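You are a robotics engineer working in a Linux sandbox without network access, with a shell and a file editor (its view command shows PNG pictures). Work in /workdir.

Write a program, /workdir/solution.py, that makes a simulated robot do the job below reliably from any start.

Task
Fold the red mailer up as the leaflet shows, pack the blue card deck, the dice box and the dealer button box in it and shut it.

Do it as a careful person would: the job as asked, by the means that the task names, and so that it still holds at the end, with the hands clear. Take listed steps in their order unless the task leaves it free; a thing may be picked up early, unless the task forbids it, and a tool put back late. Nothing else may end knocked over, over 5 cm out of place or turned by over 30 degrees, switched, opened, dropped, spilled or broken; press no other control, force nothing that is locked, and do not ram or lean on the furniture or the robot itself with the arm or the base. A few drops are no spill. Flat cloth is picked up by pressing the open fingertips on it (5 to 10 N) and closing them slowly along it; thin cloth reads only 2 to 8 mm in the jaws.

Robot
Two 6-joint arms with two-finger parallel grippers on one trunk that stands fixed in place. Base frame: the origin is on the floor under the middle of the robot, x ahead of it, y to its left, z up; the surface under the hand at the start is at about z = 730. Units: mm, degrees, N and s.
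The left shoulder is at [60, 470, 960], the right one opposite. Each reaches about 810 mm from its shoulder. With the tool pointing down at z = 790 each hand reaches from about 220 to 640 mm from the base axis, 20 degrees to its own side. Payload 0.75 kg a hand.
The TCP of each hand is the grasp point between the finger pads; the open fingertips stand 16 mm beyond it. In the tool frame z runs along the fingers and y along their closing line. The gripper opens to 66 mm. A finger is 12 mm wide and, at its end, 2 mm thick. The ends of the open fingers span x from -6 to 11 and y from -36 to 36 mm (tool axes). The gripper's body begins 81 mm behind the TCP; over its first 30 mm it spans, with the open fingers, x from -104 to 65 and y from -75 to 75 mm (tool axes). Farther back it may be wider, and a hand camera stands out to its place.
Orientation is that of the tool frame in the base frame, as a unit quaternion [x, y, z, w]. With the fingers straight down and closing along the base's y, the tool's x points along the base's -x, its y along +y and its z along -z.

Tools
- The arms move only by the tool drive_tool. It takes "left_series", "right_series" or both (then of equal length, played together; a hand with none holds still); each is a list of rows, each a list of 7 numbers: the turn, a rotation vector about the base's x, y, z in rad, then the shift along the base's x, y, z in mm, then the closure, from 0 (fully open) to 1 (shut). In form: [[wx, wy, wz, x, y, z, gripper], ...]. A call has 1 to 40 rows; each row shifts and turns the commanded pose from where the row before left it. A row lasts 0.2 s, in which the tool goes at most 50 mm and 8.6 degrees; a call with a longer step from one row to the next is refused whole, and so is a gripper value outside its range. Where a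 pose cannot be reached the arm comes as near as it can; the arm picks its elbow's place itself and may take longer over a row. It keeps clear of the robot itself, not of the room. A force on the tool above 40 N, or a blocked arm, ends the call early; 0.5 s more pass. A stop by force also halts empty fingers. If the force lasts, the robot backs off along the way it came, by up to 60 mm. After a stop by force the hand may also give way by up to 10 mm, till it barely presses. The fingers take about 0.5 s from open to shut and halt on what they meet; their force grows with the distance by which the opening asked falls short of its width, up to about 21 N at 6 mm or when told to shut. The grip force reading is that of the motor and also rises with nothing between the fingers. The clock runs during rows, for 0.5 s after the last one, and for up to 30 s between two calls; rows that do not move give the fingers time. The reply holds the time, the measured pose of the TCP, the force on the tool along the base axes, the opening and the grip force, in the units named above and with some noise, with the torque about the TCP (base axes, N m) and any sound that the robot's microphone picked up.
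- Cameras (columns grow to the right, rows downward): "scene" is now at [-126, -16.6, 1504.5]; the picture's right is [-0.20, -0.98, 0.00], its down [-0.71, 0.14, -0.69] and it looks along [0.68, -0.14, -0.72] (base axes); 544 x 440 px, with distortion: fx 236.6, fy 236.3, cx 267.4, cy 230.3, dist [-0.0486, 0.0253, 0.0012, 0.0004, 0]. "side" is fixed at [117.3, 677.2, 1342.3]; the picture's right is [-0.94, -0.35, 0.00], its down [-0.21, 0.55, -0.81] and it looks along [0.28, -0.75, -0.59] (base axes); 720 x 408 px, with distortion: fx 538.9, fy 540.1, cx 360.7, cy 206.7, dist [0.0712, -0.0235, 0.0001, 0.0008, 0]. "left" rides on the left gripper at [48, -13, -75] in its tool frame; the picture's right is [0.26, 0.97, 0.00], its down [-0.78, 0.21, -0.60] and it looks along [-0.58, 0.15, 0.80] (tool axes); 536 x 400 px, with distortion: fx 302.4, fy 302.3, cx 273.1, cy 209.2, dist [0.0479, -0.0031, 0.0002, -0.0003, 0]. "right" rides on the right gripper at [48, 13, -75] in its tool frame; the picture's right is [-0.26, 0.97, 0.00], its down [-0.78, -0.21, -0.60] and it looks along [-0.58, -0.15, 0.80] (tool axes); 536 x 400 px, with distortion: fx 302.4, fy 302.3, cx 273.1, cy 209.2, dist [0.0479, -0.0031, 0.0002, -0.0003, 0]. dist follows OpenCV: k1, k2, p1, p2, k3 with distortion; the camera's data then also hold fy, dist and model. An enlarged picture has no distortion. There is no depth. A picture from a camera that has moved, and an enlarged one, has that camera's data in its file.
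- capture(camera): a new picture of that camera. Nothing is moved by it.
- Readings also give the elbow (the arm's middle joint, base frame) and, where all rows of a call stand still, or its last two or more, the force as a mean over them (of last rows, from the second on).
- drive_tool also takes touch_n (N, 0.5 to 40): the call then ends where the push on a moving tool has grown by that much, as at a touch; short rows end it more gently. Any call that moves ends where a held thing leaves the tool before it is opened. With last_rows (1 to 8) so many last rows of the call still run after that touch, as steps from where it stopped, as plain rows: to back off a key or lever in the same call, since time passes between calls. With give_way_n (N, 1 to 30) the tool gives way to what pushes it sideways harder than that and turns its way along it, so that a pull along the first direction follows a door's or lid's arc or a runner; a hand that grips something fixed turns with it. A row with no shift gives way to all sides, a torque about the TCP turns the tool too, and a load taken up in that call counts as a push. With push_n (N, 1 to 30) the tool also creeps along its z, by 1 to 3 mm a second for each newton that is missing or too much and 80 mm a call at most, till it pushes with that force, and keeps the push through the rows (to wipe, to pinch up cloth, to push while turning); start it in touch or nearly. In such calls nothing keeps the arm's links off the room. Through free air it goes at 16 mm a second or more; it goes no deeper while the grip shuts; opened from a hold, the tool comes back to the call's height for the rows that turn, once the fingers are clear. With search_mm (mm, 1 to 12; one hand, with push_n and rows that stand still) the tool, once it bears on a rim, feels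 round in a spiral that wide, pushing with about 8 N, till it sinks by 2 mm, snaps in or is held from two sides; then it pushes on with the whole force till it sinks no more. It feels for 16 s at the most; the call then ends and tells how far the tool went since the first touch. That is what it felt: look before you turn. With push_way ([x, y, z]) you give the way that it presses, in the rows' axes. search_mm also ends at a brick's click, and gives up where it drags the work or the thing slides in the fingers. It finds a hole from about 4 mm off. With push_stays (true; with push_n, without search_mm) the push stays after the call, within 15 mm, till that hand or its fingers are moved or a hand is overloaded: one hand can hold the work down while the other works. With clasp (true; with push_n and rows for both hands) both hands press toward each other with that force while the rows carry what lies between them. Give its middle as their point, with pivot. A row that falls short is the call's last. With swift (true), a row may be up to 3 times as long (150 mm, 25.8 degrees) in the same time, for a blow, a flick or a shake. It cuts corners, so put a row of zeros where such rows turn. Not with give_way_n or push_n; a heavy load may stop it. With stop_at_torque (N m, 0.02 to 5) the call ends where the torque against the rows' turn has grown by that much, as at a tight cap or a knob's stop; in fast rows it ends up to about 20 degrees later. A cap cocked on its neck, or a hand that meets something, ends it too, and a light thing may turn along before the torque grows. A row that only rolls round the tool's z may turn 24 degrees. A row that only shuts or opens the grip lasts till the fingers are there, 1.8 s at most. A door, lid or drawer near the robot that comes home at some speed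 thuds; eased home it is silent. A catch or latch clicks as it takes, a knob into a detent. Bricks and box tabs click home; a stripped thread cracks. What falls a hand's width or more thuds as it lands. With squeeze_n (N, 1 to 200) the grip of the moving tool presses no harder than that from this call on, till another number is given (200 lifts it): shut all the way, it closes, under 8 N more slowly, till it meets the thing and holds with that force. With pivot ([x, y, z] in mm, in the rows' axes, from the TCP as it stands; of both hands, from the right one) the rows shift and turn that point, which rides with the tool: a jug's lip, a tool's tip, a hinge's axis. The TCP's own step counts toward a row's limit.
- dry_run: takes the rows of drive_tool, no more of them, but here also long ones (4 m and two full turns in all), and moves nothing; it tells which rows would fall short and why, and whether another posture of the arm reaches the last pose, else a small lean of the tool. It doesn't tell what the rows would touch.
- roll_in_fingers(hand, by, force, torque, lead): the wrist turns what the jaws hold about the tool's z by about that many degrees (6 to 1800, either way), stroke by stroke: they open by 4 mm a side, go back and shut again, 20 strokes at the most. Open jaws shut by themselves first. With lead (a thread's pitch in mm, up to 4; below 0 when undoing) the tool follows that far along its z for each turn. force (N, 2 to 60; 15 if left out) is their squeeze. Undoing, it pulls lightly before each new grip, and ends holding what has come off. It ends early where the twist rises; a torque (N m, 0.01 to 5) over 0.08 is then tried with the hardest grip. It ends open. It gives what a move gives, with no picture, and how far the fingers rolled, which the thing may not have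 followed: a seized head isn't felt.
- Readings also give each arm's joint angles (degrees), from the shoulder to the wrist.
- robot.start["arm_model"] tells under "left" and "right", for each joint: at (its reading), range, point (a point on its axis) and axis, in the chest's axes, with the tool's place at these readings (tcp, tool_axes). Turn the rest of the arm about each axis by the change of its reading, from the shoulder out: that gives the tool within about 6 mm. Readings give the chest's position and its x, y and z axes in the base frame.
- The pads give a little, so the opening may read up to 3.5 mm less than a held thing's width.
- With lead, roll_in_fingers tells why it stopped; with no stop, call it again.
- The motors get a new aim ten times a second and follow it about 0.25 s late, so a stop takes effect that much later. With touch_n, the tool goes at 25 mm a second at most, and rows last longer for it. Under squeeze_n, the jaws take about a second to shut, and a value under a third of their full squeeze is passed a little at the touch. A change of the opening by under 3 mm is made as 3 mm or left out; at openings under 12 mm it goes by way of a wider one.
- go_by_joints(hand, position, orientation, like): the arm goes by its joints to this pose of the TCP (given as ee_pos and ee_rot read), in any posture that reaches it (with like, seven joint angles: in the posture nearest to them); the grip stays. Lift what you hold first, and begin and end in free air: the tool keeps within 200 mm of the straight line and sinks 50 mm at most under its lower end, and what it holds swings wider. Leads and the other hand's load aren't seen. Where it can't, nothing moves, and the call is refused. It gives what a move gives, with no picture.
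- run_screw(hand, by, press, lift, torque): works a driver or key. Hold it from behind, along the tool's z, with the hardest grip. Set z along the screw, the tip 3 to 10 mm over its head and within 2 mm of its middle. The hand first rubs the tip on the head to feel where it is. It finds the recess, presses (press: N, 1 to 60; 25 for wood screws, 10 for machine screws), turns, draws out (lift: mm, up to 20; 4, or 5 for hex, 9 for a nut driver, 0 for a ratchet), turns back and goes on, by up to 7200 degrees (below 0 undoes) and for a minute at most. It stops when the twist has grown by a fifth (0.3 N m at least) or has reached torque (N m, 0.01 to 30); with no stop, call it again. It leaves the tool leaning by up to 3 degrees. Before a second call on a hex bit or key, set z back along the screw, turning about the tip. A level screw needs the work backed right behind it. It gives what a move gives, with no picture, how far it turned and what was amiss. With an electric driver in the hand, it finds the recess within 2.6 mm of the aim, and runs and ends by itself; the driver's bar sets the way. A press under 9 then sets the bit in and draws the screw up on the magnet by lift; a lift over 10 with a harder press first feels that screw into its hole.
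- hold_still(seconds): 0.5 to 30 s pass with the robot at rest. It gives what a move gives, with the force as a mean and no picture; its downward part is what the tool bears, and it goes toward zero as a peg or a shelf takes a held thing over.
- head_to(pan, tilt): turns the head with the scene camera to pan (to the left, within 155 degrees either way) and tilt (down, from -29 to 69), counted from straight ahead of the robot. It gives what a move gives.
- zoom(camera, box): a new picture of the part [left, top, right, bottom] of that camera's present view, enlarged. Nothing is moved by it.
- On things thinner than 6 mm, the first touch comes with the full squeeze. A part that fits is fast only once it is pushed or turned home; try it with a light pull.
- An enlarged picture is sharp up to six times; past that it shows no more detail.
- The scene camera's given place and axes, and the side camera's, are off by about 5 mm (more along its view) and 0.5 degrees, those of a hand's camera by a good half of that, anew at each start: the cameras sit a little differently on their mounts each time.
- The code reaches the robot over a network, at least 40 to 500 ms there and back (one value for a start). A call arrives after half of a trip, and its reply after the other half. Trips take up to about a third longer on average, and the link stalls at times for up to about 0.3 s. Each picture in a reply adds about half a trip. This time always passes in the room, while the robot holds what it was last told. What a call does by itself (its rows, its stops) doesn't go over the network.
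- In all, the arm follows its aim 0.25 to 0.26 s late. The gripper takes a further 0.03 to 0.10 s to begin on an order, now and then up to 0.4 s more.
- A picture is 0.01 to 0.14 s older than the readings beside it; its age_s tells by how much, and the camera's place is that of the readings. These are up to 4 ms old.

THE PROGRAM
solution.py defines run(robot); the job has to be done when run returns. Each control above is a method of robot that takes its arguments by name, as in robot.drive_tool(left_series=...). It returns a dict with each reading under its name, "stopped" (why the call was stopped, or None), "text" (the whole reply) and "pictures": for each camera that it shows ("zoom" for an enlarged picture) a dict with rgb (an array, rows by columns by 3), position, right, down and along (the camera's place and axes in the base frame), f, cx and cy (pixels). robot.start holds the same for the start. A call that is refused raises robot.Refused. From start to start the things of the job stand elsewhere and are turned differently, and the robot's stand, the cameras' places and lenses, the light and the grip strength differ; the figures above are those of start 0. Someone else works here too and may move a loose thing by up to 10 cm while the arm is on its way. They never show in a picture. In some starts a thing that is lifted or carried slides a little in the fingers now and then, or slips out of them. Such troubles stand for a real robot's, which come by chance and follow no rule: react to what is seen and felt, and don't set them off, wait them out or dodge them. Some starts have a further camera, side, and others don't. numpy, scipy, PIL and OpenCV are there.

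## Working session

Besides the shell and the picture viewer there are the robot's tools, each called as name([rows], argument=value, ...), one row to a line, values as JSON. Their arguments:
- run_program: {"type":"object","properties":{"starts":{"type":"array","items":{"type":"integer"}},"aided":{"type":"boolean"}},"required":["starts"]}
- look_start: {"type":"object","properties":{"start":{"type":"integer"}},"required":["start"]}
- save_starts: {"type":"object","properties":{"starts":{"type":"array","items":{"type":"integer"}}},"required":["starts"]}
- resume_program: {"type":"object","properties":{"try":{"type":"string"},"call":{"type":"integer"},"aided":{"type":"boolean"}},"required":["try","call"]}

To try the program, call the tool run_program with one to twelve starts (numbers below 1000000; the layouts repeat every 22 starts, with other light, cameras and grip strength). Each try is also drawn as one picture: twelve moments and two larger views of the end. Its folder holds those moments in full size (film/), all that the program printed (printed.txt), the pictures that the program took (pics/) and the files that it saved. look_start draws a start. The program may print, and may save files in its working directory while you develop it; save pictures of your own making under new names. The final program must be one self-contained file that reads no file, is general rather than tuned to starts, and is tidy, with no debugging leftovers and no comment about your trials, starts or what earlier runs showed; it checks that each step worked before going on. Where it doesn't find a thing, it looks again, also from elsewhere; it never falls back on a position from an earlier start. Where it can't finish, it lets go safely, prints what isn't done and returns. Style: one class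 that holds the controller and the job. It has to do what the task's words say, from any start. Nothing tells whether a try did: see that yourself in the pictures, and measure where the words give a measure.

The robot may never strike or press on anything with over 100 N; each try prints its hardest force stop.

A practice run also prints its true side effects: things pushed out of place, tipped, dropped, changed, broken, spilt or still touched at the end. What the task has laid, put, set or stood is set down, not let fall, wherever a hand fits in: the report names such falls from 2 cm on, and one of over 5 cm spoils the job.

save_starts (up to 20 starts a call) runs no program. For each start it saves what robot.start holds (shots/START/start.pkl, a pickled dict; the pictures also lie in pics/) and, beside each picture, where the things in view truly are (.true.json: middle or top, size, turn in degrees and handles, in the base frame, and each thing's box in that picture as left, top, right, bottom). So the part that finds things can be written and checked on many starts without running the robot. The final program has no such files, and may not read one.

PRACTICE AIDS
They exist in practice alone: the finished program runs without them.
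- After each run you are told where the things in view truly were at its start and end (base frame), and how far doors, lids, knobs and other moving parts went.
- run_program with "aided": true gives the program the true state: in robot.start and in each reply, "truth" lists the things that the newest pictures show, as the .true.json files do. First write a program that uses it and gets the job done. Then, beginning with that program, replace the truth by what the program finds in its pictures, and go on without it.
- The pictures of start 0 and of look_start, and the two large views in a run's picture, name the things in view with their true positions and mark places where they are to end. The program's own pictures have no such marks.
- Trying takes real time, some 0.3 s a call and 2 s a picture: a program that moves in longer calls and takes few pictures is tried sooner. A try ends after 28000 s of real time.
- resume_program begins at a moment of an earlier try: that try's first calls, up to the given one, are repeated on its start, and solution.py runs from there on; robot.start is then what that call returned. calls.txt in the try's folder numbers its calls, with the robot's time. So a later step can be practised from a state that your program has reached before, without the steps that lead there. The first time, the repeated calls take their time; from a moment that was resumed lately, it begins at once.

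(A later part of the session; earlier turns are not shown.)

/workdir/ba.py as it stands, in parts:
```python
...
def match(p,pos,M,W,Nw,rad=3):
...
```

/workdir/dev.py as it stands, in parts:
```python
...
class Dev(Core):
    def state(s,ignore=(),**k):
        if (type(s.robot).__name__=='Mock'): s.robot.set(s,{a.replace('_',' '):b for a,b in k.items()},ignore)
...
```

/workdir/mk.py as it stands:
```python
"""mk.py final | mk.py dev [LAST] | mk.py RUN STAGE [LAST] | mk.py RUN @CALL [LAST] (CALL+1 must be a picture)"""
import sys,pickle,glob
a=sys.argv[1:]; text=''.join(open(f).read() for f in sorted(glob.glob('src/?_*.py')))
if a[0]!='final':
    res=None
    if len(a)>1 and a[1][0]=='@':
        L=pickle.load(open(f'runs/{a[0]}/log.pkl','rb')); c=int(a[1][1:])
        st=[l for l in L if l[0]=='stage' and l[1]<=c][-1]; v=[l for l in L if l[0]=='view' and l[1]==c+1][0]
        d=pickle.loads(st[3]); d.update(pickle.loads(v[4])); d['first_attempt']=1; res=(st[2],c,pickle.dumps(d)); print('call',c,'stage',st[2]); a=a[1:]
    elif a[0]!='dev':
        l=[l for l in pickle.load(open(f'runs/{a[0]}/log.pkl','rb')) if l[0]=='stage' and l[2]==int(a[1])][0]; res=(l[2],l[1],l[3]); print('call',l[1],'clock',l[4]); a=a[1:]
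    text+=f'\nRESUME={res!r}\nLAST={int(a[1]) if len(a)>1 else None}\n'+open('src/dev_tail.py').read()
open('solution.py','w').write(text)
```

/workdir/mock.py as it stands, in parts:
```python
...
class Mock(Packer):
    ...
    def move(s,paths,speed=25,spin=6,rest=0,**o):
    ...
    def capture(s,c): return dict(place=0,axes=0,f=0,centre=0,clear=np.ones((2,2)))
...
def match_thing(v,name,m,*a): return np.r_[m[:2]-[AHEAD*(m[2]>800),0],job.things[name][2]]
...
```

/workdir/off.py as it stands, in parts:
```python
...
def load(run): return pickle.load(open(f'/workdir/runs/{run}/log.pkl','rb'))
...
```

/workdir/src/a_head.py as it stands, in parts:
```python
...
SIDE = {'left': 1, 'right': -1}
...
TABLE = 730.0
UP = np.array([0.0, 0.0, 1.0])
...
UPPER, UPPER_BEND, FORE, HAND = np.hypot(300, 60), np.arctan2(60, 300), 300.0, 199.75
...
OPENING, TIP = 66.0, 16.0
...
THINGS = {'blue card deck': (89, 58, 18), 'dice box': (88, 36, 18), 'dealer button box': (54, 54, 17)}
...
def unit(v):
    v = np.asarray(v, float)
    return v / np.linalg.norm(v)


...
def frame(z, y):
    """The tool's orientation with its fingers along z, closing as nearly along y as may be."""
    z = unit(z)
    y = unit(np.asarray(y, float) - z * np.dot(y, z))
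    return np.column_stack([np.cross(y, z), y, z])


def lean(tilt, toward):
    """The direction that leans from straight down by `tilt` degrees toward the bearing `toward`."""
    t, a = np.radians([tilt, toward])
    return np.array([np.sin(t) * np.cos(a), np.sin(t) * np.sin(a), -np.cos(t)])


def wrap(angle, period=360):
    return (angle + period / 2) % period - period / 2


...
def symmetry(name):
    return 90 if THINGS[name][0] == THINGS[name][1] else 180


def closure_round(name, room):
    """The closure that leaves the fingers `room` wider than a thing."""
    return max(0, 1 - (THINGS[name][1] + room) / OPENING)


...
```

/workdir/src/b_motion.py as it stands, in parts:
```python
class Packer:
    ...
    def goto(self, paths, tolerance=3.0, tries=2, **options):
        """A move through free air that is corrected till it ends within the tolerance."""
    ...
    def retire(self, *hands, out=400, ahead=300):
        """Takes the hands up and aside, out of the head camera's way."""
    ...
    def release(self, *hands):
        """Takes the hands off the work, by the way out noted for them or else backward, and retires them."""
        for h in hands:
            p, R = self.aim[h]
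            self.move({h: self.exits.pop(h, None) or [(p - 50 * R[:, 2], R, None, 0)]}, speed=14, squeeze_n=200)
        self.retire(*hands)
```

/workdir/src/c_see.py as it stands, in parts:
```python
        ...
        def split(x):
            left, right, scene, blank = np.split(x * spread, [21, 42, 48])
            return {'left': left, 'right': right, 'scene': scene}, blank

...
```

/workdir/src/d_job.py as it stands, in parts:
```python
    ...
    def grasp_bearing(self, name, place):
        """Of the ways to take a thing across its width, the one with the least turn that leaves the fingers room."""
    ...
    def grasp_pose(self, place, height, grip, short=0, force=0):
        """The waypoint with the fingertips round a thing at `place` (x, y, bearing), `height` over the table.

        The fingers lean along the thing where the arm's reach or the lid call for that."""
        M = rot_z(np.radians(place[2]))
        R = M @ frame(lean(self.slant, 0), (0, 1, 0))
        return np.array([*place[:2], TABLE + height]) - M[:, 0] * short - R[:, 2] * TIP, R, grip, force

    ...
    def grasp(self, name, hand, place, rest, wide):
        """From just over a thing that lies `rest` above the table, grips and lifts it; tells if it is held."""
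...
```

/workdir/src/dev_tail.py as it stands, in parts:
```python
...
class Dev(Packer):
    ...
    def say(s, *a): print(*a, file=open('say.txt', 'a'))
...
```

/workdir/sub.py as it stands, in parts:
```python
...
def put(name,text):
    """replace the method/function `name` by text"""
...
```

```bash
cd /workdir && cat src/e_fold.py; cat sub.py; cat mock.py
```

```text
    # ---- Folding the walls

    def hold_floor(self, hand, u, v, fingers, closing, press=24):
        """Pins the floor to the table with the shut fingertips."""
        def over(height, force=0):
            return self.at((u, v, height), fingers, closing, force=force)

        if not self.hover({hand: [over(115)]}):
            raise InterruptedError
        self.goto({hand: [over(15)]})
        self.exits[hand] = [over(4), over(115)]
        self.move({hand: [over(4), over(3, press)]}, speed=5)

    def gap(self, panel, edge):
        """The room between the table and a panel's edge."""
        return self.spot(panel, (*edge, -CARD / 2))[2]

    def lift_edge(self, hand, panel, edge, bends, push):
        """Raises a flat flap till it is creased, by the friction of the outer finger's pad on its cut edge."""
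        edge = np.array([*edge, 0.0])
        out = np.sign(edge) * (np.abs(edge) == np.abs(edge).max())
        fingers, closing = -UP - out * np.tan(np.radians(7)), np.abs(out) * [1, -1, 0]

        def pad(place, force=0, T=np.eye(3)):
            return self.at(place, T @ fingers, T @ closing, 0, out @ closing, force)

        flat = self.spot(panel, edge) * [1, 1, 0] + UP / 2
        self.goto({hand: [pad(flat + 7 * out + 90 * UP), pad(flat + 7 * out + 35 * UP)]}, 5, spin=8)
        self.goto({hand: [pad(flat + 7 * out + 8 * UP)]}, 1.2)
        press = [pad(flat - out, -force * out - 8 * UP) for force in np.linspace(0, push, 9)[1:]]
        self.move({hand: [pad(flat + 6 * out), pad(flat + 6 * out, 8), pad(flat, 8), *press]}, speed=2.5, rest=1)
        path = []
        for part in np.linspace(0, 1, 9)[1:]:
            R, p = fold(self.angles({crease: angle * part for crease, angle in bends.items()}))[panel]
            T = turn(turn_of(R) * (0.9 if panel == 'tuck' else 0.6))
            path.append(pad(R @ (edge - out - UP) + p, -push * R @ out, T))
        self.move({hand: path}, speed=2.5, rest=1)
        loose = R @ (edge + 4 * out) + p
        clear = flat + 9 * out + loose[2] * UP
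        self.move({hand: [pad(loose, 0, T), pad(clear, 0, T), pad(clear + 8 * out + 25 * UP)]}, speed=7)
        self.expect({crease: max(0, 0.45 * angle - 5) for crease, angle in bends.items()})

    def crease_flap(self, hand, panel, edge, bends):
        """Lifts a flap's edge till a finger fits under it, pushing harder each time that the pad slips."""
        for push in (13.5, 16, 19, 21):
            if self.gap(panel, edge) < (11 if panel == 'tuck' else 7):
                self.lift_edge(hand, panel, edge, bends, push)
                self.retire(hand)
                self.look({panel: (0, 30)})
        if self.gap(panel, edge) < 7:
            raise InterruptedError

    def end_finger(self, hand, place, tilt, grip=0, force=0):
        """The waypoint for the lower finger at the front wall (the right hand) or at the back wall (the left)."""
        return self.at(place, lean(tilt, 90 + 90 * SIDE[hand]), (1, 0, 0), grip, SIDE[hand], force)

    def sweep(self, hand, strokes, speed):
        """Pushes a panel over, stroke by stroke, making up for what the arm lags, while the other hand braces.

        A stroke lists (panel, angles, point on its underside, tilt, closure, force)."""
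        lead, holder = 0.0, OTHER[hand]
        for stroke in strokes:
            path = []
            for panel, angles, point, tilt, grip, force in stroke:
                R, p = fold(self.angles(angles))[panel]
                place, normal = R @ (*point, -CARD / 2) + p, R[:, 2]
                path.append(self.end_finger(hand, place + lead * normal, tilt, grip, force * normal))
            brace = -0.7 * path[-1][3] * [1, 1, 0] - 24 * UP
            self.move({hand: path, holder: [(*self.aim[holder], None, brace)]}, speed=speed, rest=1)
            lead = np.clip(lead + 0.7 * (place - self.tip(hand, SIDE[hand])) @ normal, -15, 25)

    def fold_front(self):
        """Folds the front wall far over, so that it springs back to upright."""
        self.look({'front': (0, 110), 'left front ear': (-50, 10), 'right front ear': (-50, 10)})
        if self.angle('front') > 83:
            return True
        if self.angle('front') < 4 and not self.is_at(CROSSWISE, 25, 11):
            self.turn_blank()
            return False
        self.hold_floor('left', 4, -28, lean(38, 175), (0, 1, 0), 20)
        self.crease_flap('right', 'front', (-126.4, 30), {'front': 36})

        def key(angle, force=4.8):
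            tilt = np.interp(angle, [35, 55, 95, 150], [52, 50, 40, 28])
            return 'front', {'front': angle}, (-114, 42), tilt, np.interp(angle, [55, 95], [0, 0.5]), force

        def place(angle, out=0, up=0):
            _, angles, point, tilt, grip, _ = key(angle)
            return self.end_finger('right', self.spot('front', (*point, -CARD / 2), angles) + [-out, 0, up], tilt, grip)

        start = self.angle('front')
        under = max(start / 2, start - 25)
        self.move({'right': [place(under, 35, 70), place(under, 32, 30)]})
        self.goto({'right': [place(under, 27, 1)]}, 2)
        self.move({'right': [place(under)]}, speed=5)
        strokes = [[key(angle)] for angle in (20, 35, 55, 75, 95, 115, 135, 150, 160, 164) if angle > start]
        self.sweep('right', strokes, 6)
        self.move({'right': [place(130), place(105), place(70), place(70, 35, 70)],
                   'left': [(*self.aim['left'], None, 24)]}, speed=10)
        self.release(*SIDE)
        self.expect({'front': 86, 'left front ear': -32, 'right front ear': -32})
        return False

    def raise_lid(self):
        """Scoops up the tuck flap and carries lid and back wall up with it."""
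        self.crease_flap('left', 'tuck', (303, 0), {'lid': 3, 'tuck': 40})
        low = self.gap('tuck', (303, 0)) / 2

        def key(angle):
            return 'tuck', {'back': angle, 'lid': min(angle, 11), 'tuck': 18}, (275, 0), min(60, 54 + angle / 2), 0, 1.3

        start = self.angle('back')
        edge = self.spot('tuck', (303, 0, 0))[0]
        self.move({'left': [self.end_finger('left', (edge + 20, 0, low + up), 50) for up in (80, 30)]})
        self.goto({'left': [self.end_finger('left', (edge + 14, 0, low + 1), 52)]}, 2)
        self.move({'left': [self.end_finger('left', (edge - 18, 0, low - 1), 52)]}, speed=6)
        self.sweep('left', [[key(angle) for angle in stroke if angle > start - 5]
                            for stroke in ((2, 6, 12, 25), (40, 55, 70, 85))], 15)
        down = [self.spot('tuck', (275, 0, 0), {'back': back, 'lid': lid, 'tuck': 16})
                for back, lid in ((70, 8), (55, 4), (40, 0), (28, 0))]
        self.move({'left': [self.end_finger('left', place, 60) for place in down + [(320, 0, 110)]]}, speed=20)
        self.expect({'back': 40, 'lid': 0, 'tuck': 12})

    def push_back_wall(self):
        """Pushes the raised back wall far over with the shut fingertips."""
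        def key(angle):
            out = np.interp(angle, [38, 60, 75, 90, 110], [90, 60, 30, 0, -8])
            tilt = np.interp(angle, [38, 60, 75, 90, 110, 128, 150], [80, 78, 72, 62, 52, 45, 38])
            force = 264 / (68 + out) * (1 + (angle > 130))
            return 'lid' if out > 0 else 'back', {'back': angle, 'lid': 0}, (127 + out, 0), tilt, 1, force

        def place(angle, out=0):
            panel, angles, point, tilt, _, _ = key(angle)
            return self.end_finger('left', self.spot(panel, (*point, -CARD / 2), angles) + [out, 0, 0], tilt, 1)

        start = self.angle('back')
        self.move({'left': [place(start, 110), place(start, 32)]})
        self.sweep('left', [[key(angle) for angle in stroke if angle > start]
                            for stroke in ((38, 60, 75), (90, 110), (128,), (140,), (150,))], 8)
        self.move({'left': [place(130), place(105), place(85), place(75, 75), place(70, 150)],
                   'right': [(*self.aim['right'], None, 24)]}, speed=10)
        self.expect({'back': 72, 'lid': -14, 'tuck': 8, 'left back ear': -10, 'right back ear': -10})

    def fold_back(self):
        """Folds the back wall, with the lid on it, far over, so that it springs back to nearly upright."""
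        self.look({'back': (0, 100), 'lid': (-30, 20), 'front': (55, 100)})
        if self.angle('back') > 60:
            return True
        if not self.is_at(CROSSWISE, 25, 11):
            self.carry_box(CROSSWISE)
            return False
        self.hold_floor('right', -24, 0, -UP, (0, -1, 0))
        self.exits['right'].insert(0, self.at((-24, 0, 3), lean(8, 0), (0, -1, 0), force=20))
        self.move({'right': [self.at((-24, 0, 3), lean(40, 0), (0, -1, 0), force=24)]}, spin=4)
        self.expect({'front': 55, 'left front ear': -7, 'right front ear': -7})
        self.look()
        if self.angle('back') < 25:
            self.raise_lid()
            self.look({'back': (0, 60), 'lid': (-15, 15)})
        if self.angle('back') >= 25:
            self.push_back_wall()
        self.release(*SIDE)
        self.expect({'front': 72, 'left front ear': -16, 'right front ear': -16})
        return False

    def push_ear(self, hand, wall):
        """Sweeps an ear far over into the box with the shut fingertips, low down so that its wall doesn't give."""
        s, end, ear = SIDE[hand], 1 if wall == 'back' else -1, f'{hand} {wall} ear'
        keys = np.transpose(EAR_SWEEP[wall])
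        start, upright = self.angle(ear), max(self.angle(wall), 78)

        def finger(angle, place=None):
            tilt, toward, roll = (np.interp(angle, keys[0], column) for column in keys[1:])
            slope = np.interp(angle, [min(start, 29), 30, 90, 160], [self.angle(wall), upright, upright, 70])
            if place is None:
                low = np.interp(angle, [50, 90], [wall == 'front', 0])
                place = self.spot(ear, (end * (81 - 7 * low), s * (138 + 2 * low), 0), {wall: slope, ear: angle})
            return self.at(place, lean(tilt, toward * s), rot_z(s * np.radians(roll))[:, 1])

        corner = self.spot(ear, (end * 109, s * 151, 0))
        p, R, _, _ = finger(start - 6, (corner[0] + end * 28, s * 138, 21 + 3 * end))
        self.goto({hand: [self.at((-10, s * 190, 110), lean(25, -90 * s), (0, 1, 0)), (p - 60 * R[:, 2], R, 1, 0)]}, 8)
        self.goto({hand: [(p, R, 1, 0)]}, 5)
        self.move({hand: [finger(angle) for angle in np.linspace(start - 6, 162, 10)]}, speed=9, rest=1)
        p, R = self.aim[hand]
        p = p + self.point((-end * 10, 0, 0)) - self.point((0, 0, 0))
        self.move({hand: [(p - 15 * R[:, 2], R, 1, 0), (p + 90 * UP, R, 1, 0)]}, speed=15)
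        self.expect({ear: 85})

    def pin_floor(self, hand):
        self.hold_floor(hand, 0, 34 * SIDE[hand], lean(24, -90 * SIDE[hand]), (-SIDE[hand], 0, 0))

    def fold_ears(self):
        """Folds the four ears in, one side at a time, while the other hand pins the floor."""
        self.look({'front': (55, 95), **{f'{h} {wall} ear': (-45, 110) for h in SIDE for wall in ('front', 'back')}})
        for hand in SIDE:
            walls = [wall for wall in ('front', 'back') if self.angle(f'{hand} {wall} ear') < 74]
            if walls and not self.is_at(SQUARE):
                self.carry_box(SQUARE)
            elif walls:
                self.pin_floor(OTHER[hand])
                for wall in walls:
                    self.push_ear(hand, wall)
                self.release(hand, OTHER[hand])
            if walls:
                return False
        return True
import glob
def sub(a,b):
    hits=[p for p in glob.glob('/workdir/src/*.py') if a in open(p).read()]
    assert len(hits)==1 and open(hits[0]).read().count(a)==1,(hits,a)
    t=open(hits[0]).read(); open(hits[0],'w').write(t.replace(a,b))
def put(name,text):
    """replace the method/function `name` by text"""
    import re
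    for p in glob.glob('/workdir/src/?_*.py'):
        t=open(p).read(); m=re.search(r'^( {0,4})def '+name+r'\(',t,re.M)
        if m:
            e=re.search(r'\n+(?=^ {0,%d}\S)|\n*\Z'%len(m[1]),t[m.end():],re.M); end=m.end()+e.start()
            open(p,'w').write(t[:m.start()]+text.strip('\n')+t[end:]); return
    raise KeyError(name)
"""Offline run of the plan with an ideal robot: reports joint margins and clearances. mock.py START [FIRST LAST [x y heading]]"""
import sys,pickle,glob,json,numpy as np,cv2
from scipy.spatial import cKDTree
exec(compile(''.join(open(f).read() for f in sorted(glob.glob('/workdir/src/?_*.py'))),'solution.py','exec'))
np.set_printoptions(precision=0,suppress=True,linewidth=200)
def loft(secs,step=5):
    out=[]
    for a,b in zip(secs[:-1],secs[1:]):
        a,b=np.array(a,float),np.array(b,float)
        for t in np.linspace(0,1,int(abs(b[0]-a[0])/step)+2):
            z,x0,x1,y0,y1=a+(b-a)*t; xs=np.linspace(x0,x1,int((x1-x0)/step)+2); ys=np.linspace(y0,y1,int((y1-y0)/step)+2)
            out+=[(x,y,z) for x in xs for y in ys if t in(0,1) or x in(x0,x1) or y in(y0,y1)]
    return np.array(out)
FING=loft([(16,-5,7,0,2),(-42,-27,27,0,24),(-78,-22,22,0,24)],4)
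PARTS={'rail':loft([(-78,-26,26,-75,75),(-97,-26,26,-75,75)],6),'d405':loft([(-88,-104,-62,-21,21),(-125,-100,-55,-21,21)],6),'wrist':loft([(-97,-55,22,-25,25),(-150,-30,22,-25,25),(-225,-25,25,-30,30)],8)}
CAM=loft([(-72,44,65,4,26),(-95,44,65,4,26)],6); PARTS['cam']=CAM
def cloud(g,h):
    o=33*(1-g); return dict(PARTS,cam=CAM*[1,-SIDE[h],1],fP=FING+[0,o,0],fM=FING*[1,-1,1]-[0,o,0])
MAPS={}
for n,(_,_,_,o) in PANELS.items():
    m=np.ones((700,700),'u1'); cv2.fillPoly(m,[np.round(np.array(o)[:,::-1]+350).astype('i4')],0); MAPS[n]=cv2.distanceTransform(m,cv2.DIST_L2,5)
LIM=np.array([[-175,175],[-104,70],[2,178],[-175,175],[-105,126],[-175,175]])
class Rob:
    class Refused(Exception): pass
    def head_to(s,**k): pass
class Mock(Packer):
    def __init__(s,start):
        r=Rob(); r.start=pickle.load(open(f'/workdir/shots/{start}/start.pkl','rb')); super().__init__(r); s.now=dict(r.start,text='',stopped=None)
        T={t['name']:t for f in glob.glob(f'/workdir/shots/{start}/pics/*.true.json') for t in json.load(open(f))['things']}
        s.state[:3]=*T['red mailer']['centre'][:2],wrap(T['red mailer']['yaw']+90)
        s.things={n:np.array([*T[n]['centre'][:2],T[n]['yaw']+90*('deck' in n)]) for n in THINGS}; s.q={h:s.joints(h) for h in SIDE}; s.held=None; s.quiet=False; s.rowsum=0
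    def note(s,k,v,lim):
        if v<lim: s.acc[k]=min(s.acc.get(k,1e9),v)
    def move(s,paths,speed=25,spin=6,rest=0,**o):
        steps={h:s.steps(h,p,speed,spin) for h,p in paths.items()}; s.acc={}; n=max(map(len,steps.values())); s.rowsum+=n+rest+4
        turns,shifts=placed_panels(s.state)
        for i in range(n):
            for h,st in steps.items():
                p,R,g,f=st[min(i,len(st)-1)]; s.aim[h]=p,R; s.grip[h]=g; s.press[h]=f
                q=inverse(h,p,R); d=np.degrees(q); s.note(h[0]+':jump',-np.abs(np.degrees(q-s.q[h])).max(),-25); s.q[h]=s.wish[h]=q
                s.note(h[0]+':q5',abs(d[4]),20); s.note(h[0]+':bend',d[2]-11.3,30)
                for j in range(6): s.note(f'{h[0]}:lim{j+1}',min(d[j]-LIM[j,0],LIM[j,1]-d[j]),6)
                s.now[h+'_joint angles']=list(np.insert(d,2,0)); s.now[h+'_gripper_width']=max(3,66*(1-g))
            W={h:{k:P@s.aim[h][1].T+s.aim[h][0] for k,P in cloud(s.grip[h],h).items()} for h in SIDE}
            if np.linalg.norm(s.aim['left'][0]-s.aim['right'][0])<330:
                s.note('hands',cKDTree(np.vstack(list(W['left'].values()))[::2]).query(np.vstack(list(W['right'].values()))[::3],distance_upper_bound=50)[0].min(),18)
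                if '-h' in sys.argv:
                    for a in W['left']:
                        for b in W['right']: s.note(f'{a}~{b}',cKDTree(W['left'][a]).query(W['right'][b],distance_upper_bound=50)[0].min(),30)
            for h in steps:
                for k,P in W[h].items():
                    if k!='cam': s.note(f'{h[0]}:{k}-plate',np.hypot(np.maximum(P[:,0]-180,0),np.maximum(P[:,2]-835,0)).min(),10)
                    s.note(f'{h[0]}:{k}-leaflet',(625+(P[:,2]-730)*.25-P[:,0]+np.maximum(np.abs(P[:,1]+50)-300,0)).min(),10)
                    s.note(f'{h[0]}:{k}-table',P[:,2].min()-730,8 if k in PARTS else -4)
                    if P[:,2].min()<1000:
                        for name,R,p in zip(PANELS,turns,shifts):
                            if k not in PARTS and (not FINGERS or abs(R[2,2]-1)<1e-3 and p[2]<733): continue
                            X=(P-p)@R; ij=np.clip(np.round(X[:,:2]+350).astype(int),0,699)
                            s.note(f'{h[0]}:{k}-{name}',np.hypot(MAPS[name][ij[:,0],ij[:,1]],X[:,2]).min()-1.5,6)
        f=sys._getframe(1); f=[g for g in (f,f.f_back,f.f_back.f_back) if g.f_code.co_name not in ("goto","hover")][0]
        if s.acc and not s.quiet: print(f'  {f.f_code.co_name}:{f.f_lineno}',' '.join(h[0]+str(np.degrees(s.q[h]).round().astype(int).tolist()).replace(' ','') for h in steps),' '.join(f'{k}={v:.0f}' for k,v in s.acc.items()))
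        if s.held and s.grip[s.held[0]]>.9: p,R=s.aim[s.held[0]]; s.things[s.held[1]]=np.r_[(p+R[:,2]*16)[:2],np.degrees(np.arctan2(R[1,1],R[0,1]))-90]
        else: s.held=None
        return True
    def learn(s,h): pass
    def look(s,*a,**k): pass
    def follow(s): pass
    def capture(s,c): return dict(place=0,axes=0,f=0,centre=0,clear=np.ones((2,2)))
    def mailer_view(s,*a): return {}
    def find_blank(s): return 0
    def note_leaflet(s): pass
    def sighting(s,v): s.n=getattr(s,'n',-1)+1; return [{'camera':(['scene']+['left']*7+['right']*7)[s.n]}]
    def solve_errors(s,a): return True
    def find_thing(s,n): return s.things[n]
    def seen_in_box(s,n): return np.zeros(3) if np.abs(s.local([*s.things[n][:2],730])[:2]).max()<60 else None
    def latch_side(s,h): super().latch_side(h); s.clicks=2
    def press_lid(s):
        super().press_lid(); s.expect({'lid':90})
    def holds(s,h,n): s.held=h,n; return True
def fit_mailer(v,state,*a): return state,0,0,100,1
def match_thing(v,name,m,*a): return np.r_[m[:2]-[AHEAD*(m[2]>800),0],job.things[name][2]]
import os; AHEAD=float(os.environ.get('AHEAD',0))
FINGERS='-f' in sys.argv
if __name__=='__main__':
    a=[float(x) for x in sys.argv[1:] if x not in ('-f','-h')]; job=Mock(int(a[0])); first,last=(int(a[1]),int(a[2])) if len(a)>1 else (0,99)
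    for k,(name,step) in list(enumerate(job.plan()))[:last]:
        job.quiet=k<first
        if k==first and len(a)>3: job.state[:3]=a[3:6]
        if not job.quiet: print('==',k,name,job.state[:3],'t',job.rowsum//5)
        job.persist(step)
    print('== end',job.state[:3],'t',job.rowsum//5)
```

```bash
cd /workdir && ls runs | tr '\n' ' ' | tail -c 1500; echo; ls runs/073_start70; grep -n "found\|==\|!!" runs/073_start70/say.txt | cut -c1-220 | head -40; python - <<'E'
import pickle,glob,numpy as np
np.set_printoptions(precision=0,suppress=True)
import re,os
for d in sorted(glob.glob('runs/0[5-7]*')):
    f=d+'/say.txt'
    if not os.path.exists(f): continue
    last={}
    for l in open(f):
        m=re.match(r'(\d+) found (.*?) \[(.*?)\]',l)
        if m:
            p=np.array(m[3].split(),float); n=m[2]
            if n in last and 15<np.linalg.norm(p[:2]-last[n][:2])<115 and abs(p[0]-540)>8: print(d,m[1],n,last[n],p,(p-last[n]),round(np.linalg.norm(p[:2]-last[n][:2])))
            last[n]=p
E
```

```text
art0 011_start0 012_start0 013_start0 014_start0 015_start0 016_start0 017_start0 018_start0 019_start0 020_start0 021_start0 022_start0 022_start3 023_start0 024_start0 025_start0 026_start0 027_start0 028_start0 029_start0 030_start0 031_start0 032_start0 033_start0 034_start0 035_start0 036_start0 037_start0 038_start0 039_start0 040_start0 041_start0 042_start0 043_start0 044_start0 045_start0 046_start0 047_start0 048_start0 049_start0 049_start3 049_start7 050_start0 050_start1 050_start3 050_start7 051_start0 051_start3 052_start3 052_start7 053_start7 054_start7 055_start7 056_start3 057_start1 057_start2 057_start4 057_start5 057_start6 057_start7 058_start10 058_start11 058_start12 058_start13 058_start14 058_start2 058_start6 058_start7 058_start8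 058_start9 059_start0 059_start12 059_start14 059_start15 059_start2 059_start3 059_start7 059_start9 060_start7 061_start7 062_start7 063_start1 063_start16 063_start17 063_start18 063_start19 063_start4 063_start5 063_start6 064_start22 064_start24 064_start25 064_start26 064_start30 064_start32 064_start33 064_start34 064_start35 064_start40 065_start24 066_start24 067_start24 068_start22 069_start22 070_start45 070_start46 070_start49 070_start50 070_start51 070_start53 070_start55 070_start58 070_start59 070_start60 070_start61 070_start63 071_start59 072_start59 073_start66 073_start68 073_start69 073_start70 073_start74 073_start76 073_start77 073_start78 073_start79 073_start82 073_start84 073_start85 074_start70 
calls.txt
film
film.png
log.pkl
pics
printed.txt
say.txt
solution.py
1:== 0 finding the mailer call 0 real 0
10:== 1 setting the blue card deck aside call 38 real 88
11:39 found blue card deck [578.6 263.   42. ] ([570.0, 262.0, 739.0], -48.0, 0)
12:40 found dice box [ 571.5 -289.3  116. ] ([559.0, -289.0, 739.0], 116.0, 0)
13:41 found dealer button box [ 316.8 -309.7   22. ] ([305.0, -308.0, 738.0], 23.0, 0)
14:49 found blue card deck [666.5 248.4  32. ] ([657.0, 247.0, 739.0], -59.0, 0)
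15:  !! 56 goto 597 ['left hand out of reach, approached as far as the arm can: row 1 (row 1: joint 2 at its end (1 is at the shoulder); short by 8.0 mm and 1.0 degrees)']
16:  !! 57 grasp 900 ['left hand out of reach, approached as far as the arm can: row 2 (row 2: joint 2 at its end (1 is at the shoulder); short by 7.0 mm and 0.0 degrees)']
17:  !! 58 grasp 904 ['left hand out of reach, approached as far as the arm can: row 1 (row 1: joint 2 at its end (1 is at the shoulder); short by 17.0 mm and 0.0 degrees)']
18:  !! 59 grasp 905 ['left hand out of reach, approached as far as the arm can: row 1 (row 1: joint 2 at its end (1 is at the shoulder); short by 6.0 mm and 0.0 degrees)']
19:  !! 60 release 647 ['left hand out of reach, approached as far as the arm can: row 1 (row 1: joint 2 at its end (1 is at the shoulder); short by 8.0 mm and 0.0 degrees)']
20:62 found blue card deck [677.3 238.2  34. ] ([668.0, 237.0, 739.0], -57.0, 0)
21:  !! 67 goto 597 ['left hand out of reach, approached as far as the arm can: row 3 (row 3: joint 2 at its end (1 is at the shoulder); short by 13.0 mm and 0.0 degrees)']
22:  !! 69 goto 597 ['left hand out of reach, approached as far as the arm can: row 2 (row 2: joint 2 at its end (1 is at the shoulder); short by 7.0 mm and 0.0 degrees)']
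23:  !! 70 grasp 900 ['left hand out of reach, approached as far as the arm can: row 1 (row 1: joint 2 at its end (1 is at the shoulder); short by 6.0 mm and 0.0 degrees)']
24:  !! 71 grasp 904 ['left hand out of reach, approached as far as the arm can: row 1 (row 1: joint 2 at its end (1 is at the shoulder); short by 13.0 mm and 0.0 degrees)']
25:  !! 72 grasp 905 ['left hand out of reach, approached as far as the arm can: row 1 (row 1: joint 2 at its end (1 is at the shoulder); short by 6.0 mm and 0.0 degrees)']
26:  !! 73 release 647 ['left hand out of reach, approached as far as the arm can: row 1 (row 1: joint 2 at its end (1 is at the shoulder); short by 8.0 mm and 0.0 degrees)']
27:75 found blue card deck [677.3 238.2  34. ] ([668.0, 237.0, 739.0], -57.0, 0)
28:  !! 80 goto 597 ['left hand out of reach, approached as far as the arm can: row 2 (row 2: joint 2 at its end (1 is at the shoulder); short by 12.0 mm and 0.0 degrees)']
29:  !! 82 goto 597 ['left hand out of reach, approached as far as the arm can: row 2 (row 2: joint 2 at its end (1 is at the shoulder); short by 7.0 mm and 0.0 degrees)']
30:  !! 83 grasp 900 ['left hand out of reach, approached as far as the arm can: row 2 (row 2: joint 2 at its end (1 is at the shoulder); short by 5.0 mm and 0.0 degrees)']
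31:  !! 84 grasp 904 ['left hand out of reach, approached as far as the arm can: row 1 (row 1: joint 2 at its end (1 is at the shoulder); short by 11.0 mm and 0.0 degrees)']
32:  !! 85 grasp 905 ['left hand out of reach, approached as far as the arm can: row 1 (row 1: joint 2 at its end (1 is at the shoulder); short by 7.0 mm and 0.0 degrees)']
33:  !! 86 release 647 ['left hand out of reach, approached as far as the arm can: row 1 (row 1: joint 2 at its end (1 is at the shoulder); short by 8.0 mm and 0.0 degrees)']
34:88 found blue card deck [677.3 238.2  34. ] ([668.0, 237.0, 739.0], -57.0, 0)
35:  !! 93 goto 597 ['left hand out of reach, approached as far as the arm can: row 2 (row 2: joint 2 at its end (1 is at the shoulder); short by 12.0 mm and 0.0 degrees)']
36:  !! 95 goto 597 ['left hand out of reach, approached as far as the arm can: row 1 (row 1: joint 2 at its end (1 is at the shoulder); short by 6.0 mm and 0.0 degrees)']
37:  !! 96 grasp 900 ['left hand out of reach, approached as far as the arm can: row 1 (row 1: joint 2 at its end (1 is at the shoulder); short by 6.0 mm and 0.0 degrees)']
38:  !! 97 grasp 904 ['left hand out of reach, approached as far as the arm can: row 1 (row 1: joint 2 at its end (1 is at the shoulder); short by 12.0 mm and 0.0 degrees)']
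39:  !! 98 grasp 905 ['left hand out of reach, approached as far as the arm can: row 1 (row 1: joint 2 at its end (1 is at the shoulder); short by 7.0 mm and 0.0 degrees)']
40:  !! 99 release 647 ['left hand out of reach, approached as far as the arm can: row 1 (row 1: joint 2 at its end (1 is at the shoulder); short by 9.0 mm and 0.0 degrees)']
41:101 found blue card deck [677.3 238.2  34. ] ([668.0, 237.0, 739.0], -57.0, 0)
42:  !! 106 goto 597 ['left hand out of reach, approached as far as the arm can: row 3 (row 3: joint 2 at its end (1 is at the shoulder); short by 12.0 mm and 0.0 degrees)']
43:  !! 108 goto 597 ['left hand out of reach, approached as far as the arm can: row 1 (row 1: joint 2 at its end (1 is at the shoulder); short by 7.0 mm and 0.0 degrees)']
44:  !! 109 grasp 900 ['left hand out of reach, approached as far as the arm can: row 1 (row 1: joint 2 at its end (1 is at the shoulder); short by 5.0 mm and 0.0 degrees)']
45:  !! 110 grasp 904 ['left hand out of reach, approached as far as the arm can: row 1 (row 1: joint 2 at its end (1 is at the shoulder); short by 10.0 mm and 0.0 degrees)']
46:  !! 111 grasp 905 ['left hand out of reach, approached as far as the arm can: row 1 (row 1: joint 2 at its end (1 is at the shoulder); short by 8.0 mm and 0.0 degrees)']
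47:  !! 112 release 647 ['left hand out of reach, approached as far as the arm can: row 1 (row 1: joint 2 at its end (1 is at the shoulder); short by 8.0 mm and 0.0 degrees)']
48:114 found blue card deck [688.3 231.4  38. ] ([679.0, 229.0, 739.0], -53.0, 0)
runs/057_start1 47 blue card deck [545. 216. 112.] [510. 302. 112.] [-35.  86.   0.] 93
runs/057_start2 54 blue card deck [463. 237. 130.] [518. 333. 164.] [56. 96. 34.] 111
runs/057_start5 350 dice box [ 541. -344.  180.] [ 618. -292.  180.] [78. 52.  0.] 94
runs/057_start6 83 dealer button box [ 400. -407.   32.] [ 482. -407.   30.] [82.  0. -2.] 82
runs/058_start11 322 blue card deck [540. 401.   1.] [495. 438. 176.] [-45.  37. 175.] 58
runs/058_start6 71 dealer button box [ 400. -406.   22.] [ 419. -411.   20.] [18. -5. -2.] 19
runs/058_start7 63 dice box [ 576. -294.  297.] [ 522. -263.  296.] [-54.  30.  -1.] 62
runs/059_start0 419 dealer button box [ 543. -527.   91.] [ 482. -563.   89.] [-61. -36.  -2.] 71
runs/059_start2 325 blue card deck [543. 401.   0.] [521. 490.   0.] [-22.  89.   0.] 92
runs/059_start3 50 blue card deck [441.  93.  12.] [499. 134.  12.] [58. 41.  0.] 71
runs/059_start7 56 blue card deck [563. 273.  52.] [548. 331.  29.] [-15.  58. -23.] 60
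runs/059_start9 58 blue card deck [420. 325. 253.] [481. 366.  32.] [  61.   41. -221.] 74
runs/063_start18 371 blue card deck [537. 401.  -1.] [497. 439.  -1.] [-40.  38.   0.] 55
runs/063_start4 48 blue card deck [579. 262.  42.] [643. 284.  42.] [64. 21.  0.] 68
runs/064_start22 48 blue card deck [553. 270. 169.] [578. 316. 170.] [25. 47.  1.] 53
runs/064_start25 49 blue card deck [440.  93.  12.] [473.  29.   4.] [ 33. -64.  -8.] 72
runs/064_start33 50 blue card deck [437. 167.  69.] [428. 240.  72.] [-10.  72.   3.] 73
runs/064_start35 328 blue card deck [541. 400.   1.] [585. 446.   1.] [44. 46.  0.] 64
runs/070_start45 330 blue card deck [535. 402.   0.] [500. 344.   9.] [-35. -58.   9.] 68
runs/070_start58 67 dice box [ 438. -312.   17.] [ 491. -376.   24.] [ 53. -64.   7.] 83
runs/070_start60 343 dice box [ 544. -464.  181.] [ 583. -532.  180.] [ 39. -68.  -1.] 78
runs/070_start61 336 blue card deck [537. 402.   0.] [584. 428.   0.] [47. 26.  0.] 54
runs/073_start69 326 blue card deck [535. 400.   0.] [583. 387.  -1.] [ 48. -13.  -1.] 50
runs/073_start70 49 blue card deck [579. 263.  42.] [666. 248.  32.] [ 88. -15. -10.] 89
runs/074_start70 55 blue card deck [666. 248.  32.] [629. 263.  32.] [-37.  14.   0.] 40
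runs/074_start70 73 blue card deck [629. 263.  32.] [589. 276.  32.] [-40.  14.   0.] 42
runs/074_start70 74 dice box [ 533. -306.  116.] [ 495. -319.  116.] [-38. -14.   0.] 40
```

View /workdir/start0/pics/000_scene.png

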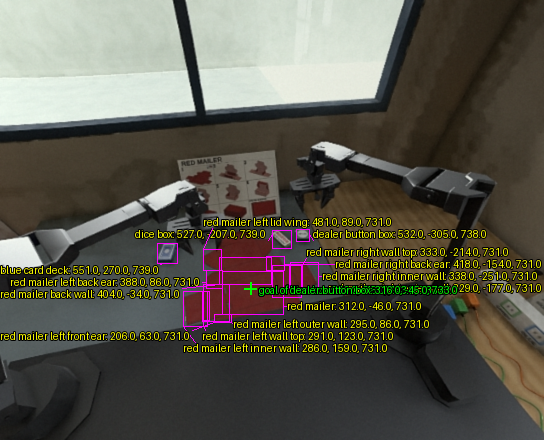

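```bash
cd /workdir && python - <<'E'
from sub import *
put('pick', '''
    def drag(self, name, hand, by):
        """Presses on a thing's top with the shut fingertips, which trail behind the hand, and drags it."""
        def press(part, height, force=0, pull=0):
            top = np.r_[self.things[name][:2], TABLE + THINGS[name][2] + height] + part * by
            tilt = np.interp(np.hypot(top[0] - 60, abs(top[1]) - 470), [560, 700], [22, 42])
            R = frame(lean(tilt, np.degrees(np.arctan2(-by[1], -by[0]))), (0, 1, 0))
            return top - TIP * R[:, 2], R, 1, pull * unit(by) - force * UP

        self.goto({hand: [press(1, 80), press(0, 20)]}, 4)
        self.move({hand: [press(0, 3), press(0, 2, 10)]}, speed=5)
        self.move({hand: [press(part, 2, 10, 5) for part in np.linspace(0, 1, 4)[1:]]}, speed=8, rest=1)
        self.exits[hand] = [press(1, 3), press(1, 50)]

    def way_into_reach(self, hand, place):
        """The shift that a thing needs if it lies too far for the arm or too near the plate; else None."""
        p, R, _, _ = self.grasp_pose(place, 4, 1)
        inward = np.array([60, 470 * SIDE[hand], 960]) - (p - HAND * R[:, 2])
        if np.linalg.norm(inward) > 585:
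            return unit(inward * [1, 1, 0]) * (np.linalg.norm(inward) - 560)
        if place[0] < 265:
            return np.array([290 - place[0], 0, 0])

    def pick(self, name, hand):
        """Takes a thing from the table, looking at it on the way down; tells if it is held."""
        wide = closure_round(name, 22)
        place = np.r_[self.things[name][:2], self.grasp_bearing(name, self.things[name])]
        shift = self.way_into_reach(hand, place)
        if shift is not None:
            self.drag(name, hand, shift)
            return False
        for height, span, tolerance in ((105, 25, 5), (42, 10, 2)):
            self.goto({hand: [self.grasp_pose(place, height, wide, height * np.radians(self.slant + 14))]}, tolerance)
            seen = match_thing(self.capture(hand), name, np.r_[place[:2], TABLE + THINGS[name][2]], span)
            if seen is None:
                return False
            off = np.r_[seen[:2] - place[:2], wrap(seen[2] - place[2], symmetry(name))]
            if np.abs(off).max() > span:
                return False
            place = place + off
        return self.grasp(name, hand, place, 0, wide)
''')
E
python - <<'E'
import sys; sys.argv=['mock.py']
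src=open('/workdir/mock.py').read().replace("__name__=='__main__'","False")
exec(src)
import glob,os
# how often do initial things need a drag?
for st in range(22):
    if not os.path.exists(f'/workdir/shots/{st}'): continue
    job=Mock(st); out=[]
    for n,t in job.things.items():
        x,y,_=t; hand='left' if y>0 else 'right'; job.slant=np.interp(np.hypot(x - 60, abs(y) - 470), [430, 520], [0, 16])
        place=np.r_[t[:2],job.grasp_bearing(n,t)]; p,R,_,_=job.grasp_pose(place,4,1)
        out.append((place.round().astype(int).tolist(),round(np.linalg.norm(np.array([60,470*SIDE[hand],960])-p+HAND*R[:,2]))))
    print(st,out)
for pos in ((666,248,32),(600,100,80),(690,-300,80),(205,-308,22),(220,150,70),(210,-460,0),(640,660,-70)):
    job=Mock(0); job.quiet=True; job.retire(*SIDE); job.quiet=False; job.state[:3]=400,0,0
    n='blue card deck'; job.things[n]=np.array(pos,float); x,y,_=pos; hand='left' if y>0 else 'right'; job.slant=np.interp(np.hypot(x - 60, abs(y) - 470), [430, 520], [0, 16])
    print(pos,job.way_into_reach(hand,job.things[n])); job.pick(n,hand); job.release(hand)
E
```

```text
0 [([551, 270, -11], 472), ([527, -207, 27], 477), ([532, -305, -12], 461)]
1 [([550, 213, -68], 510), ([581, -295, 27], 491), ([440, -313, -1], 411)]
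2 [([459, 239, -49], 442), ([395, -288, 5], 381), ([574, -313, -27], 497)]
3 [([435, 97, 12], 499), ([556, -379, -16], 461), ([379, -431, -25], 322)]
4 [([570, 262, 42], 528), ([559, -289, -64], 528), ([305, -308, 23], 294)]
5 [([526, 190, 25], 513), ([440, -354, -29], 397), ([477, -251, -22], 454)]
6 [([453, 101, -30], 482), ([528, -331, 83], 474), ([400, -409, 23], 346)]
7 [([563, 269, 51], 527), ([571, -299, -64], 535), ([320, -342, -43], 290)]
8 [([434, 261, 14], 429), ([487, -166, -78], 551), ([425, -296, -20], 404)]
9 [([426, 323, 72], 395), ([346, -286, -45], 340), ([517, -264, 5], 457)]
10 [([513, 92, 16], 559), ([549, -316, -57], 501), ([404, -350, 43], 364)]
11 [([434, 173, 70], 489), ([400, -391, -49], 349), ([581, -332, 0], 482)]
12 [([515, 314, -52], 453), ([431, -311, 71], 404), ([515, -197, -17], 493)]
13 [([526, 313, 49], 478), ([535, -213, 64], 493), ([489, -314, -45], 449)]
14 [([464, 213, 68], 486), ([441, -311, 18], 413), ([558, -305, 27], 466)]
15 [([450, 235, -32], 439), ([361, -277, -62], 358), ([531, -345, -33], 463)]
16 [([555, 157, -70], 540), ([526, -262, -19], 473), ([515, -362, 30], 444)]
17 [([546, 266, -82], 500), ([546, -264, -17], 484), ([442, -244, -14], 437)]
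18 [([513, 262, 35], 477), ([578, -252, -34], 532), ([402, -305, 42], 380)]
19 [([499, 248, 54], 487), ([516, -279, 40], 454), ([425, -334, 3], 390)]Traceback (most recent call last):
  File "<stdin>", line 15, in <module>
  File "solution.py", line 638, in retire
    self.move(paths, speed=35, spin=8)
    ~~~~~~~~~^^^^^^^^^^^^^^^^^^^^^^^^^
  File "<string>", line 60, in move
AttributeError: 'NoneType' object has no attribute 'f_code'
```

```bash
cd /workdir && python - <<'E'
import sys; sys.argv=['mock.py']
src=open('/workdir/mock.py').read().replace("__name__=='__main__'","False")
exec(src)
def main():
  for pos in ((666,248,32),(600,100,80),(690,-300,80),(205,-308,22),(220,200,70),(210,-460,0),(640,660,-70)):
    job=Mock(0); job.quiet=True; job.retire(*SIDE); job.quiet=False; job.state[:3]=400,0,0
    n='blue card deck'; job.things[n]=np.array(pos,float); x,y,_=pos; hand='left' if y>0 else 'right'; job.slant=np.interp(np.hypot(x - 60, abs(y) - 470), [430, 520], [0, 16])
    by=job.way_into_reach(hand,job.things[n]); print(pos,by); job.pick(n,hand); job.release(hand)
    if by is not None:
        job.things[n][:2]+=by[:2]; print('  then',job.things[n],job.way_into_reach(hand,job.things[n])); job.pick(n,hand); job.release(hand)
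def m2(): main()
m2()
E
```

```text
(666, 248, 32) [-46.  21.   0.]
  drag:916 l[19,50,71,7,24,9] l:d405-leaflet=-26 l:fP-leaflet=-35 l:fM-leaflet=-35
  drag:917 l[19,53,71,8,22,9] l:d405-leaflet=-31 l:fP-leaflet=-40 l:fM-leaflet=-40 l:wrist-leaflet=10
  drag:918 l[19,46,81,6,26,12] l:d405-leaflet=-26 l:fP-leaflet=-34 l:fM-leaflet=-34
  then [620. 269.  32.] NoneTraceback (most recent call last):
  File "<stdin>", line 12, in <module>
  File "<stdin>", line 11, in m2
  File "<stdin>", line 10, in main
  File "solution.py", line 940, in pick
    if self.pick(name, hand):
               ^^^^^^^^^^^^^^
  File "<string>", line 81, in match_thing
NameError: name 'job' is not defined. Did you mean: 'Rob'?
```

```bash
cd /workdir && python - <<'E'
import json,glob
for st in range(0,20,2):
    T={t['name']:t for f in glob.glob(f'/workdir/shots/{st}/pics/*.true.json') for t in json.load(open(f))['things']}
    print(st,[(n,t.get('centre'),t.get('size'),t.get('yaw')) for n,t in T.items() if not n.startswith('red mailer') and n not in ('blue card deck','dice box','dealer button box') and 'goal' not in n])
E
python - <<'E'
import sys; sys.argv=['mock.py']
src=open('/workdir/mock.py').read().replace("__name__=='__main__'","False")
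exec(src)
def main():
  global job
  for pos in ((690,-400,80),(205,-308,22),(220,200,70),(210,-460,0),(640,660,-70)):
    job=Mock(0); job.quiet=True; job.retire(*SIDE); job.quiet=False; job.state[:3]=400,0,0
    n='blue card deck'; job.things[n]=np.array(pos,float); x,y,_=pos; hand='left' if y>0 else 'right'; job.slant=np.interp(np.hypot(x - 60, abs(y) - 470), [430, 520], [0, 16])
    by=job.way_into_reach(hand,job.things[n]); print(pos,by); job.pick(n,hand); job.release(hand)
    if by is not None:
        job.things[n][:2]+=by[:2]; print('  then',job.things[n],job.way_into_reach(hand,job.things[n])); job.pick(n,hand); job.release(hand)
def m2(): main()
m2()
E
python mk.py 073_start70 @48 4
```

```text
0 []
2 []
4 []
6 []
8 []
10 []
12 []
14 []
16 []
18 []
(690, -400, 80) [-60.  -1.   0.]
  drag:916 r[8,49,74,-8,25,14] r:d405-leaflet=-21 r:fP-leaflet=-11 r:fM-leaflet=-9 r:rail-leaflet=-3
  drag:917 r[8,51,73,-9,23,14] r:rail-leaflet=-8 r:d405-leaflet=-26 r:fP-leaflet=-16 r:fM-leaflet=-14
  drag:918 r[8,44,84,-6,28,13] r:rail-leaflet=-2 r:d405-leaflet=-21 r:fP-leaflet=-9 r:fM-leaflet=-7
  then [ 630. -401.   80.] None
  grasp:899 r[1,56,56,17,66,-86] r:d405-leaflet=1
  grasp:900 r[1,58,56,18,63,-87] r:d405-leaflet=-5 r:fM-leaflet=5
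  grasp:904 r[1,58,56,18,63,-87] r:d405-leaflet=-5
  grasp:905 r[1,57,56,17,65,-86] r:d405-leaflet=-3
  release:647 r[1,54,56,17,67,-85] r:d405-leaflet=-5 r:fM-leaflet=5
(205, -308, 22) [85.  0.  0.]
  then [ 290. -308.   22.] None
(220, 200, 70) [70.  0.  0.]
  then [290. 200.  70.] None
(210, -460, 0) [80.  0.  0.]
  then [ 290. -460.    0.] None
  grasp:900 r[2,15,147,0,18,2] r:q5=18
  grasp:904 r[2,15,147,0,18,2] r:q5=18
  release:647 r[2,5,146,0,29,2] r:q5=18
(640, 660, -70) [-47. -21.   0.]
  then [593. 639. -70.] None
call 48 stage 1
```

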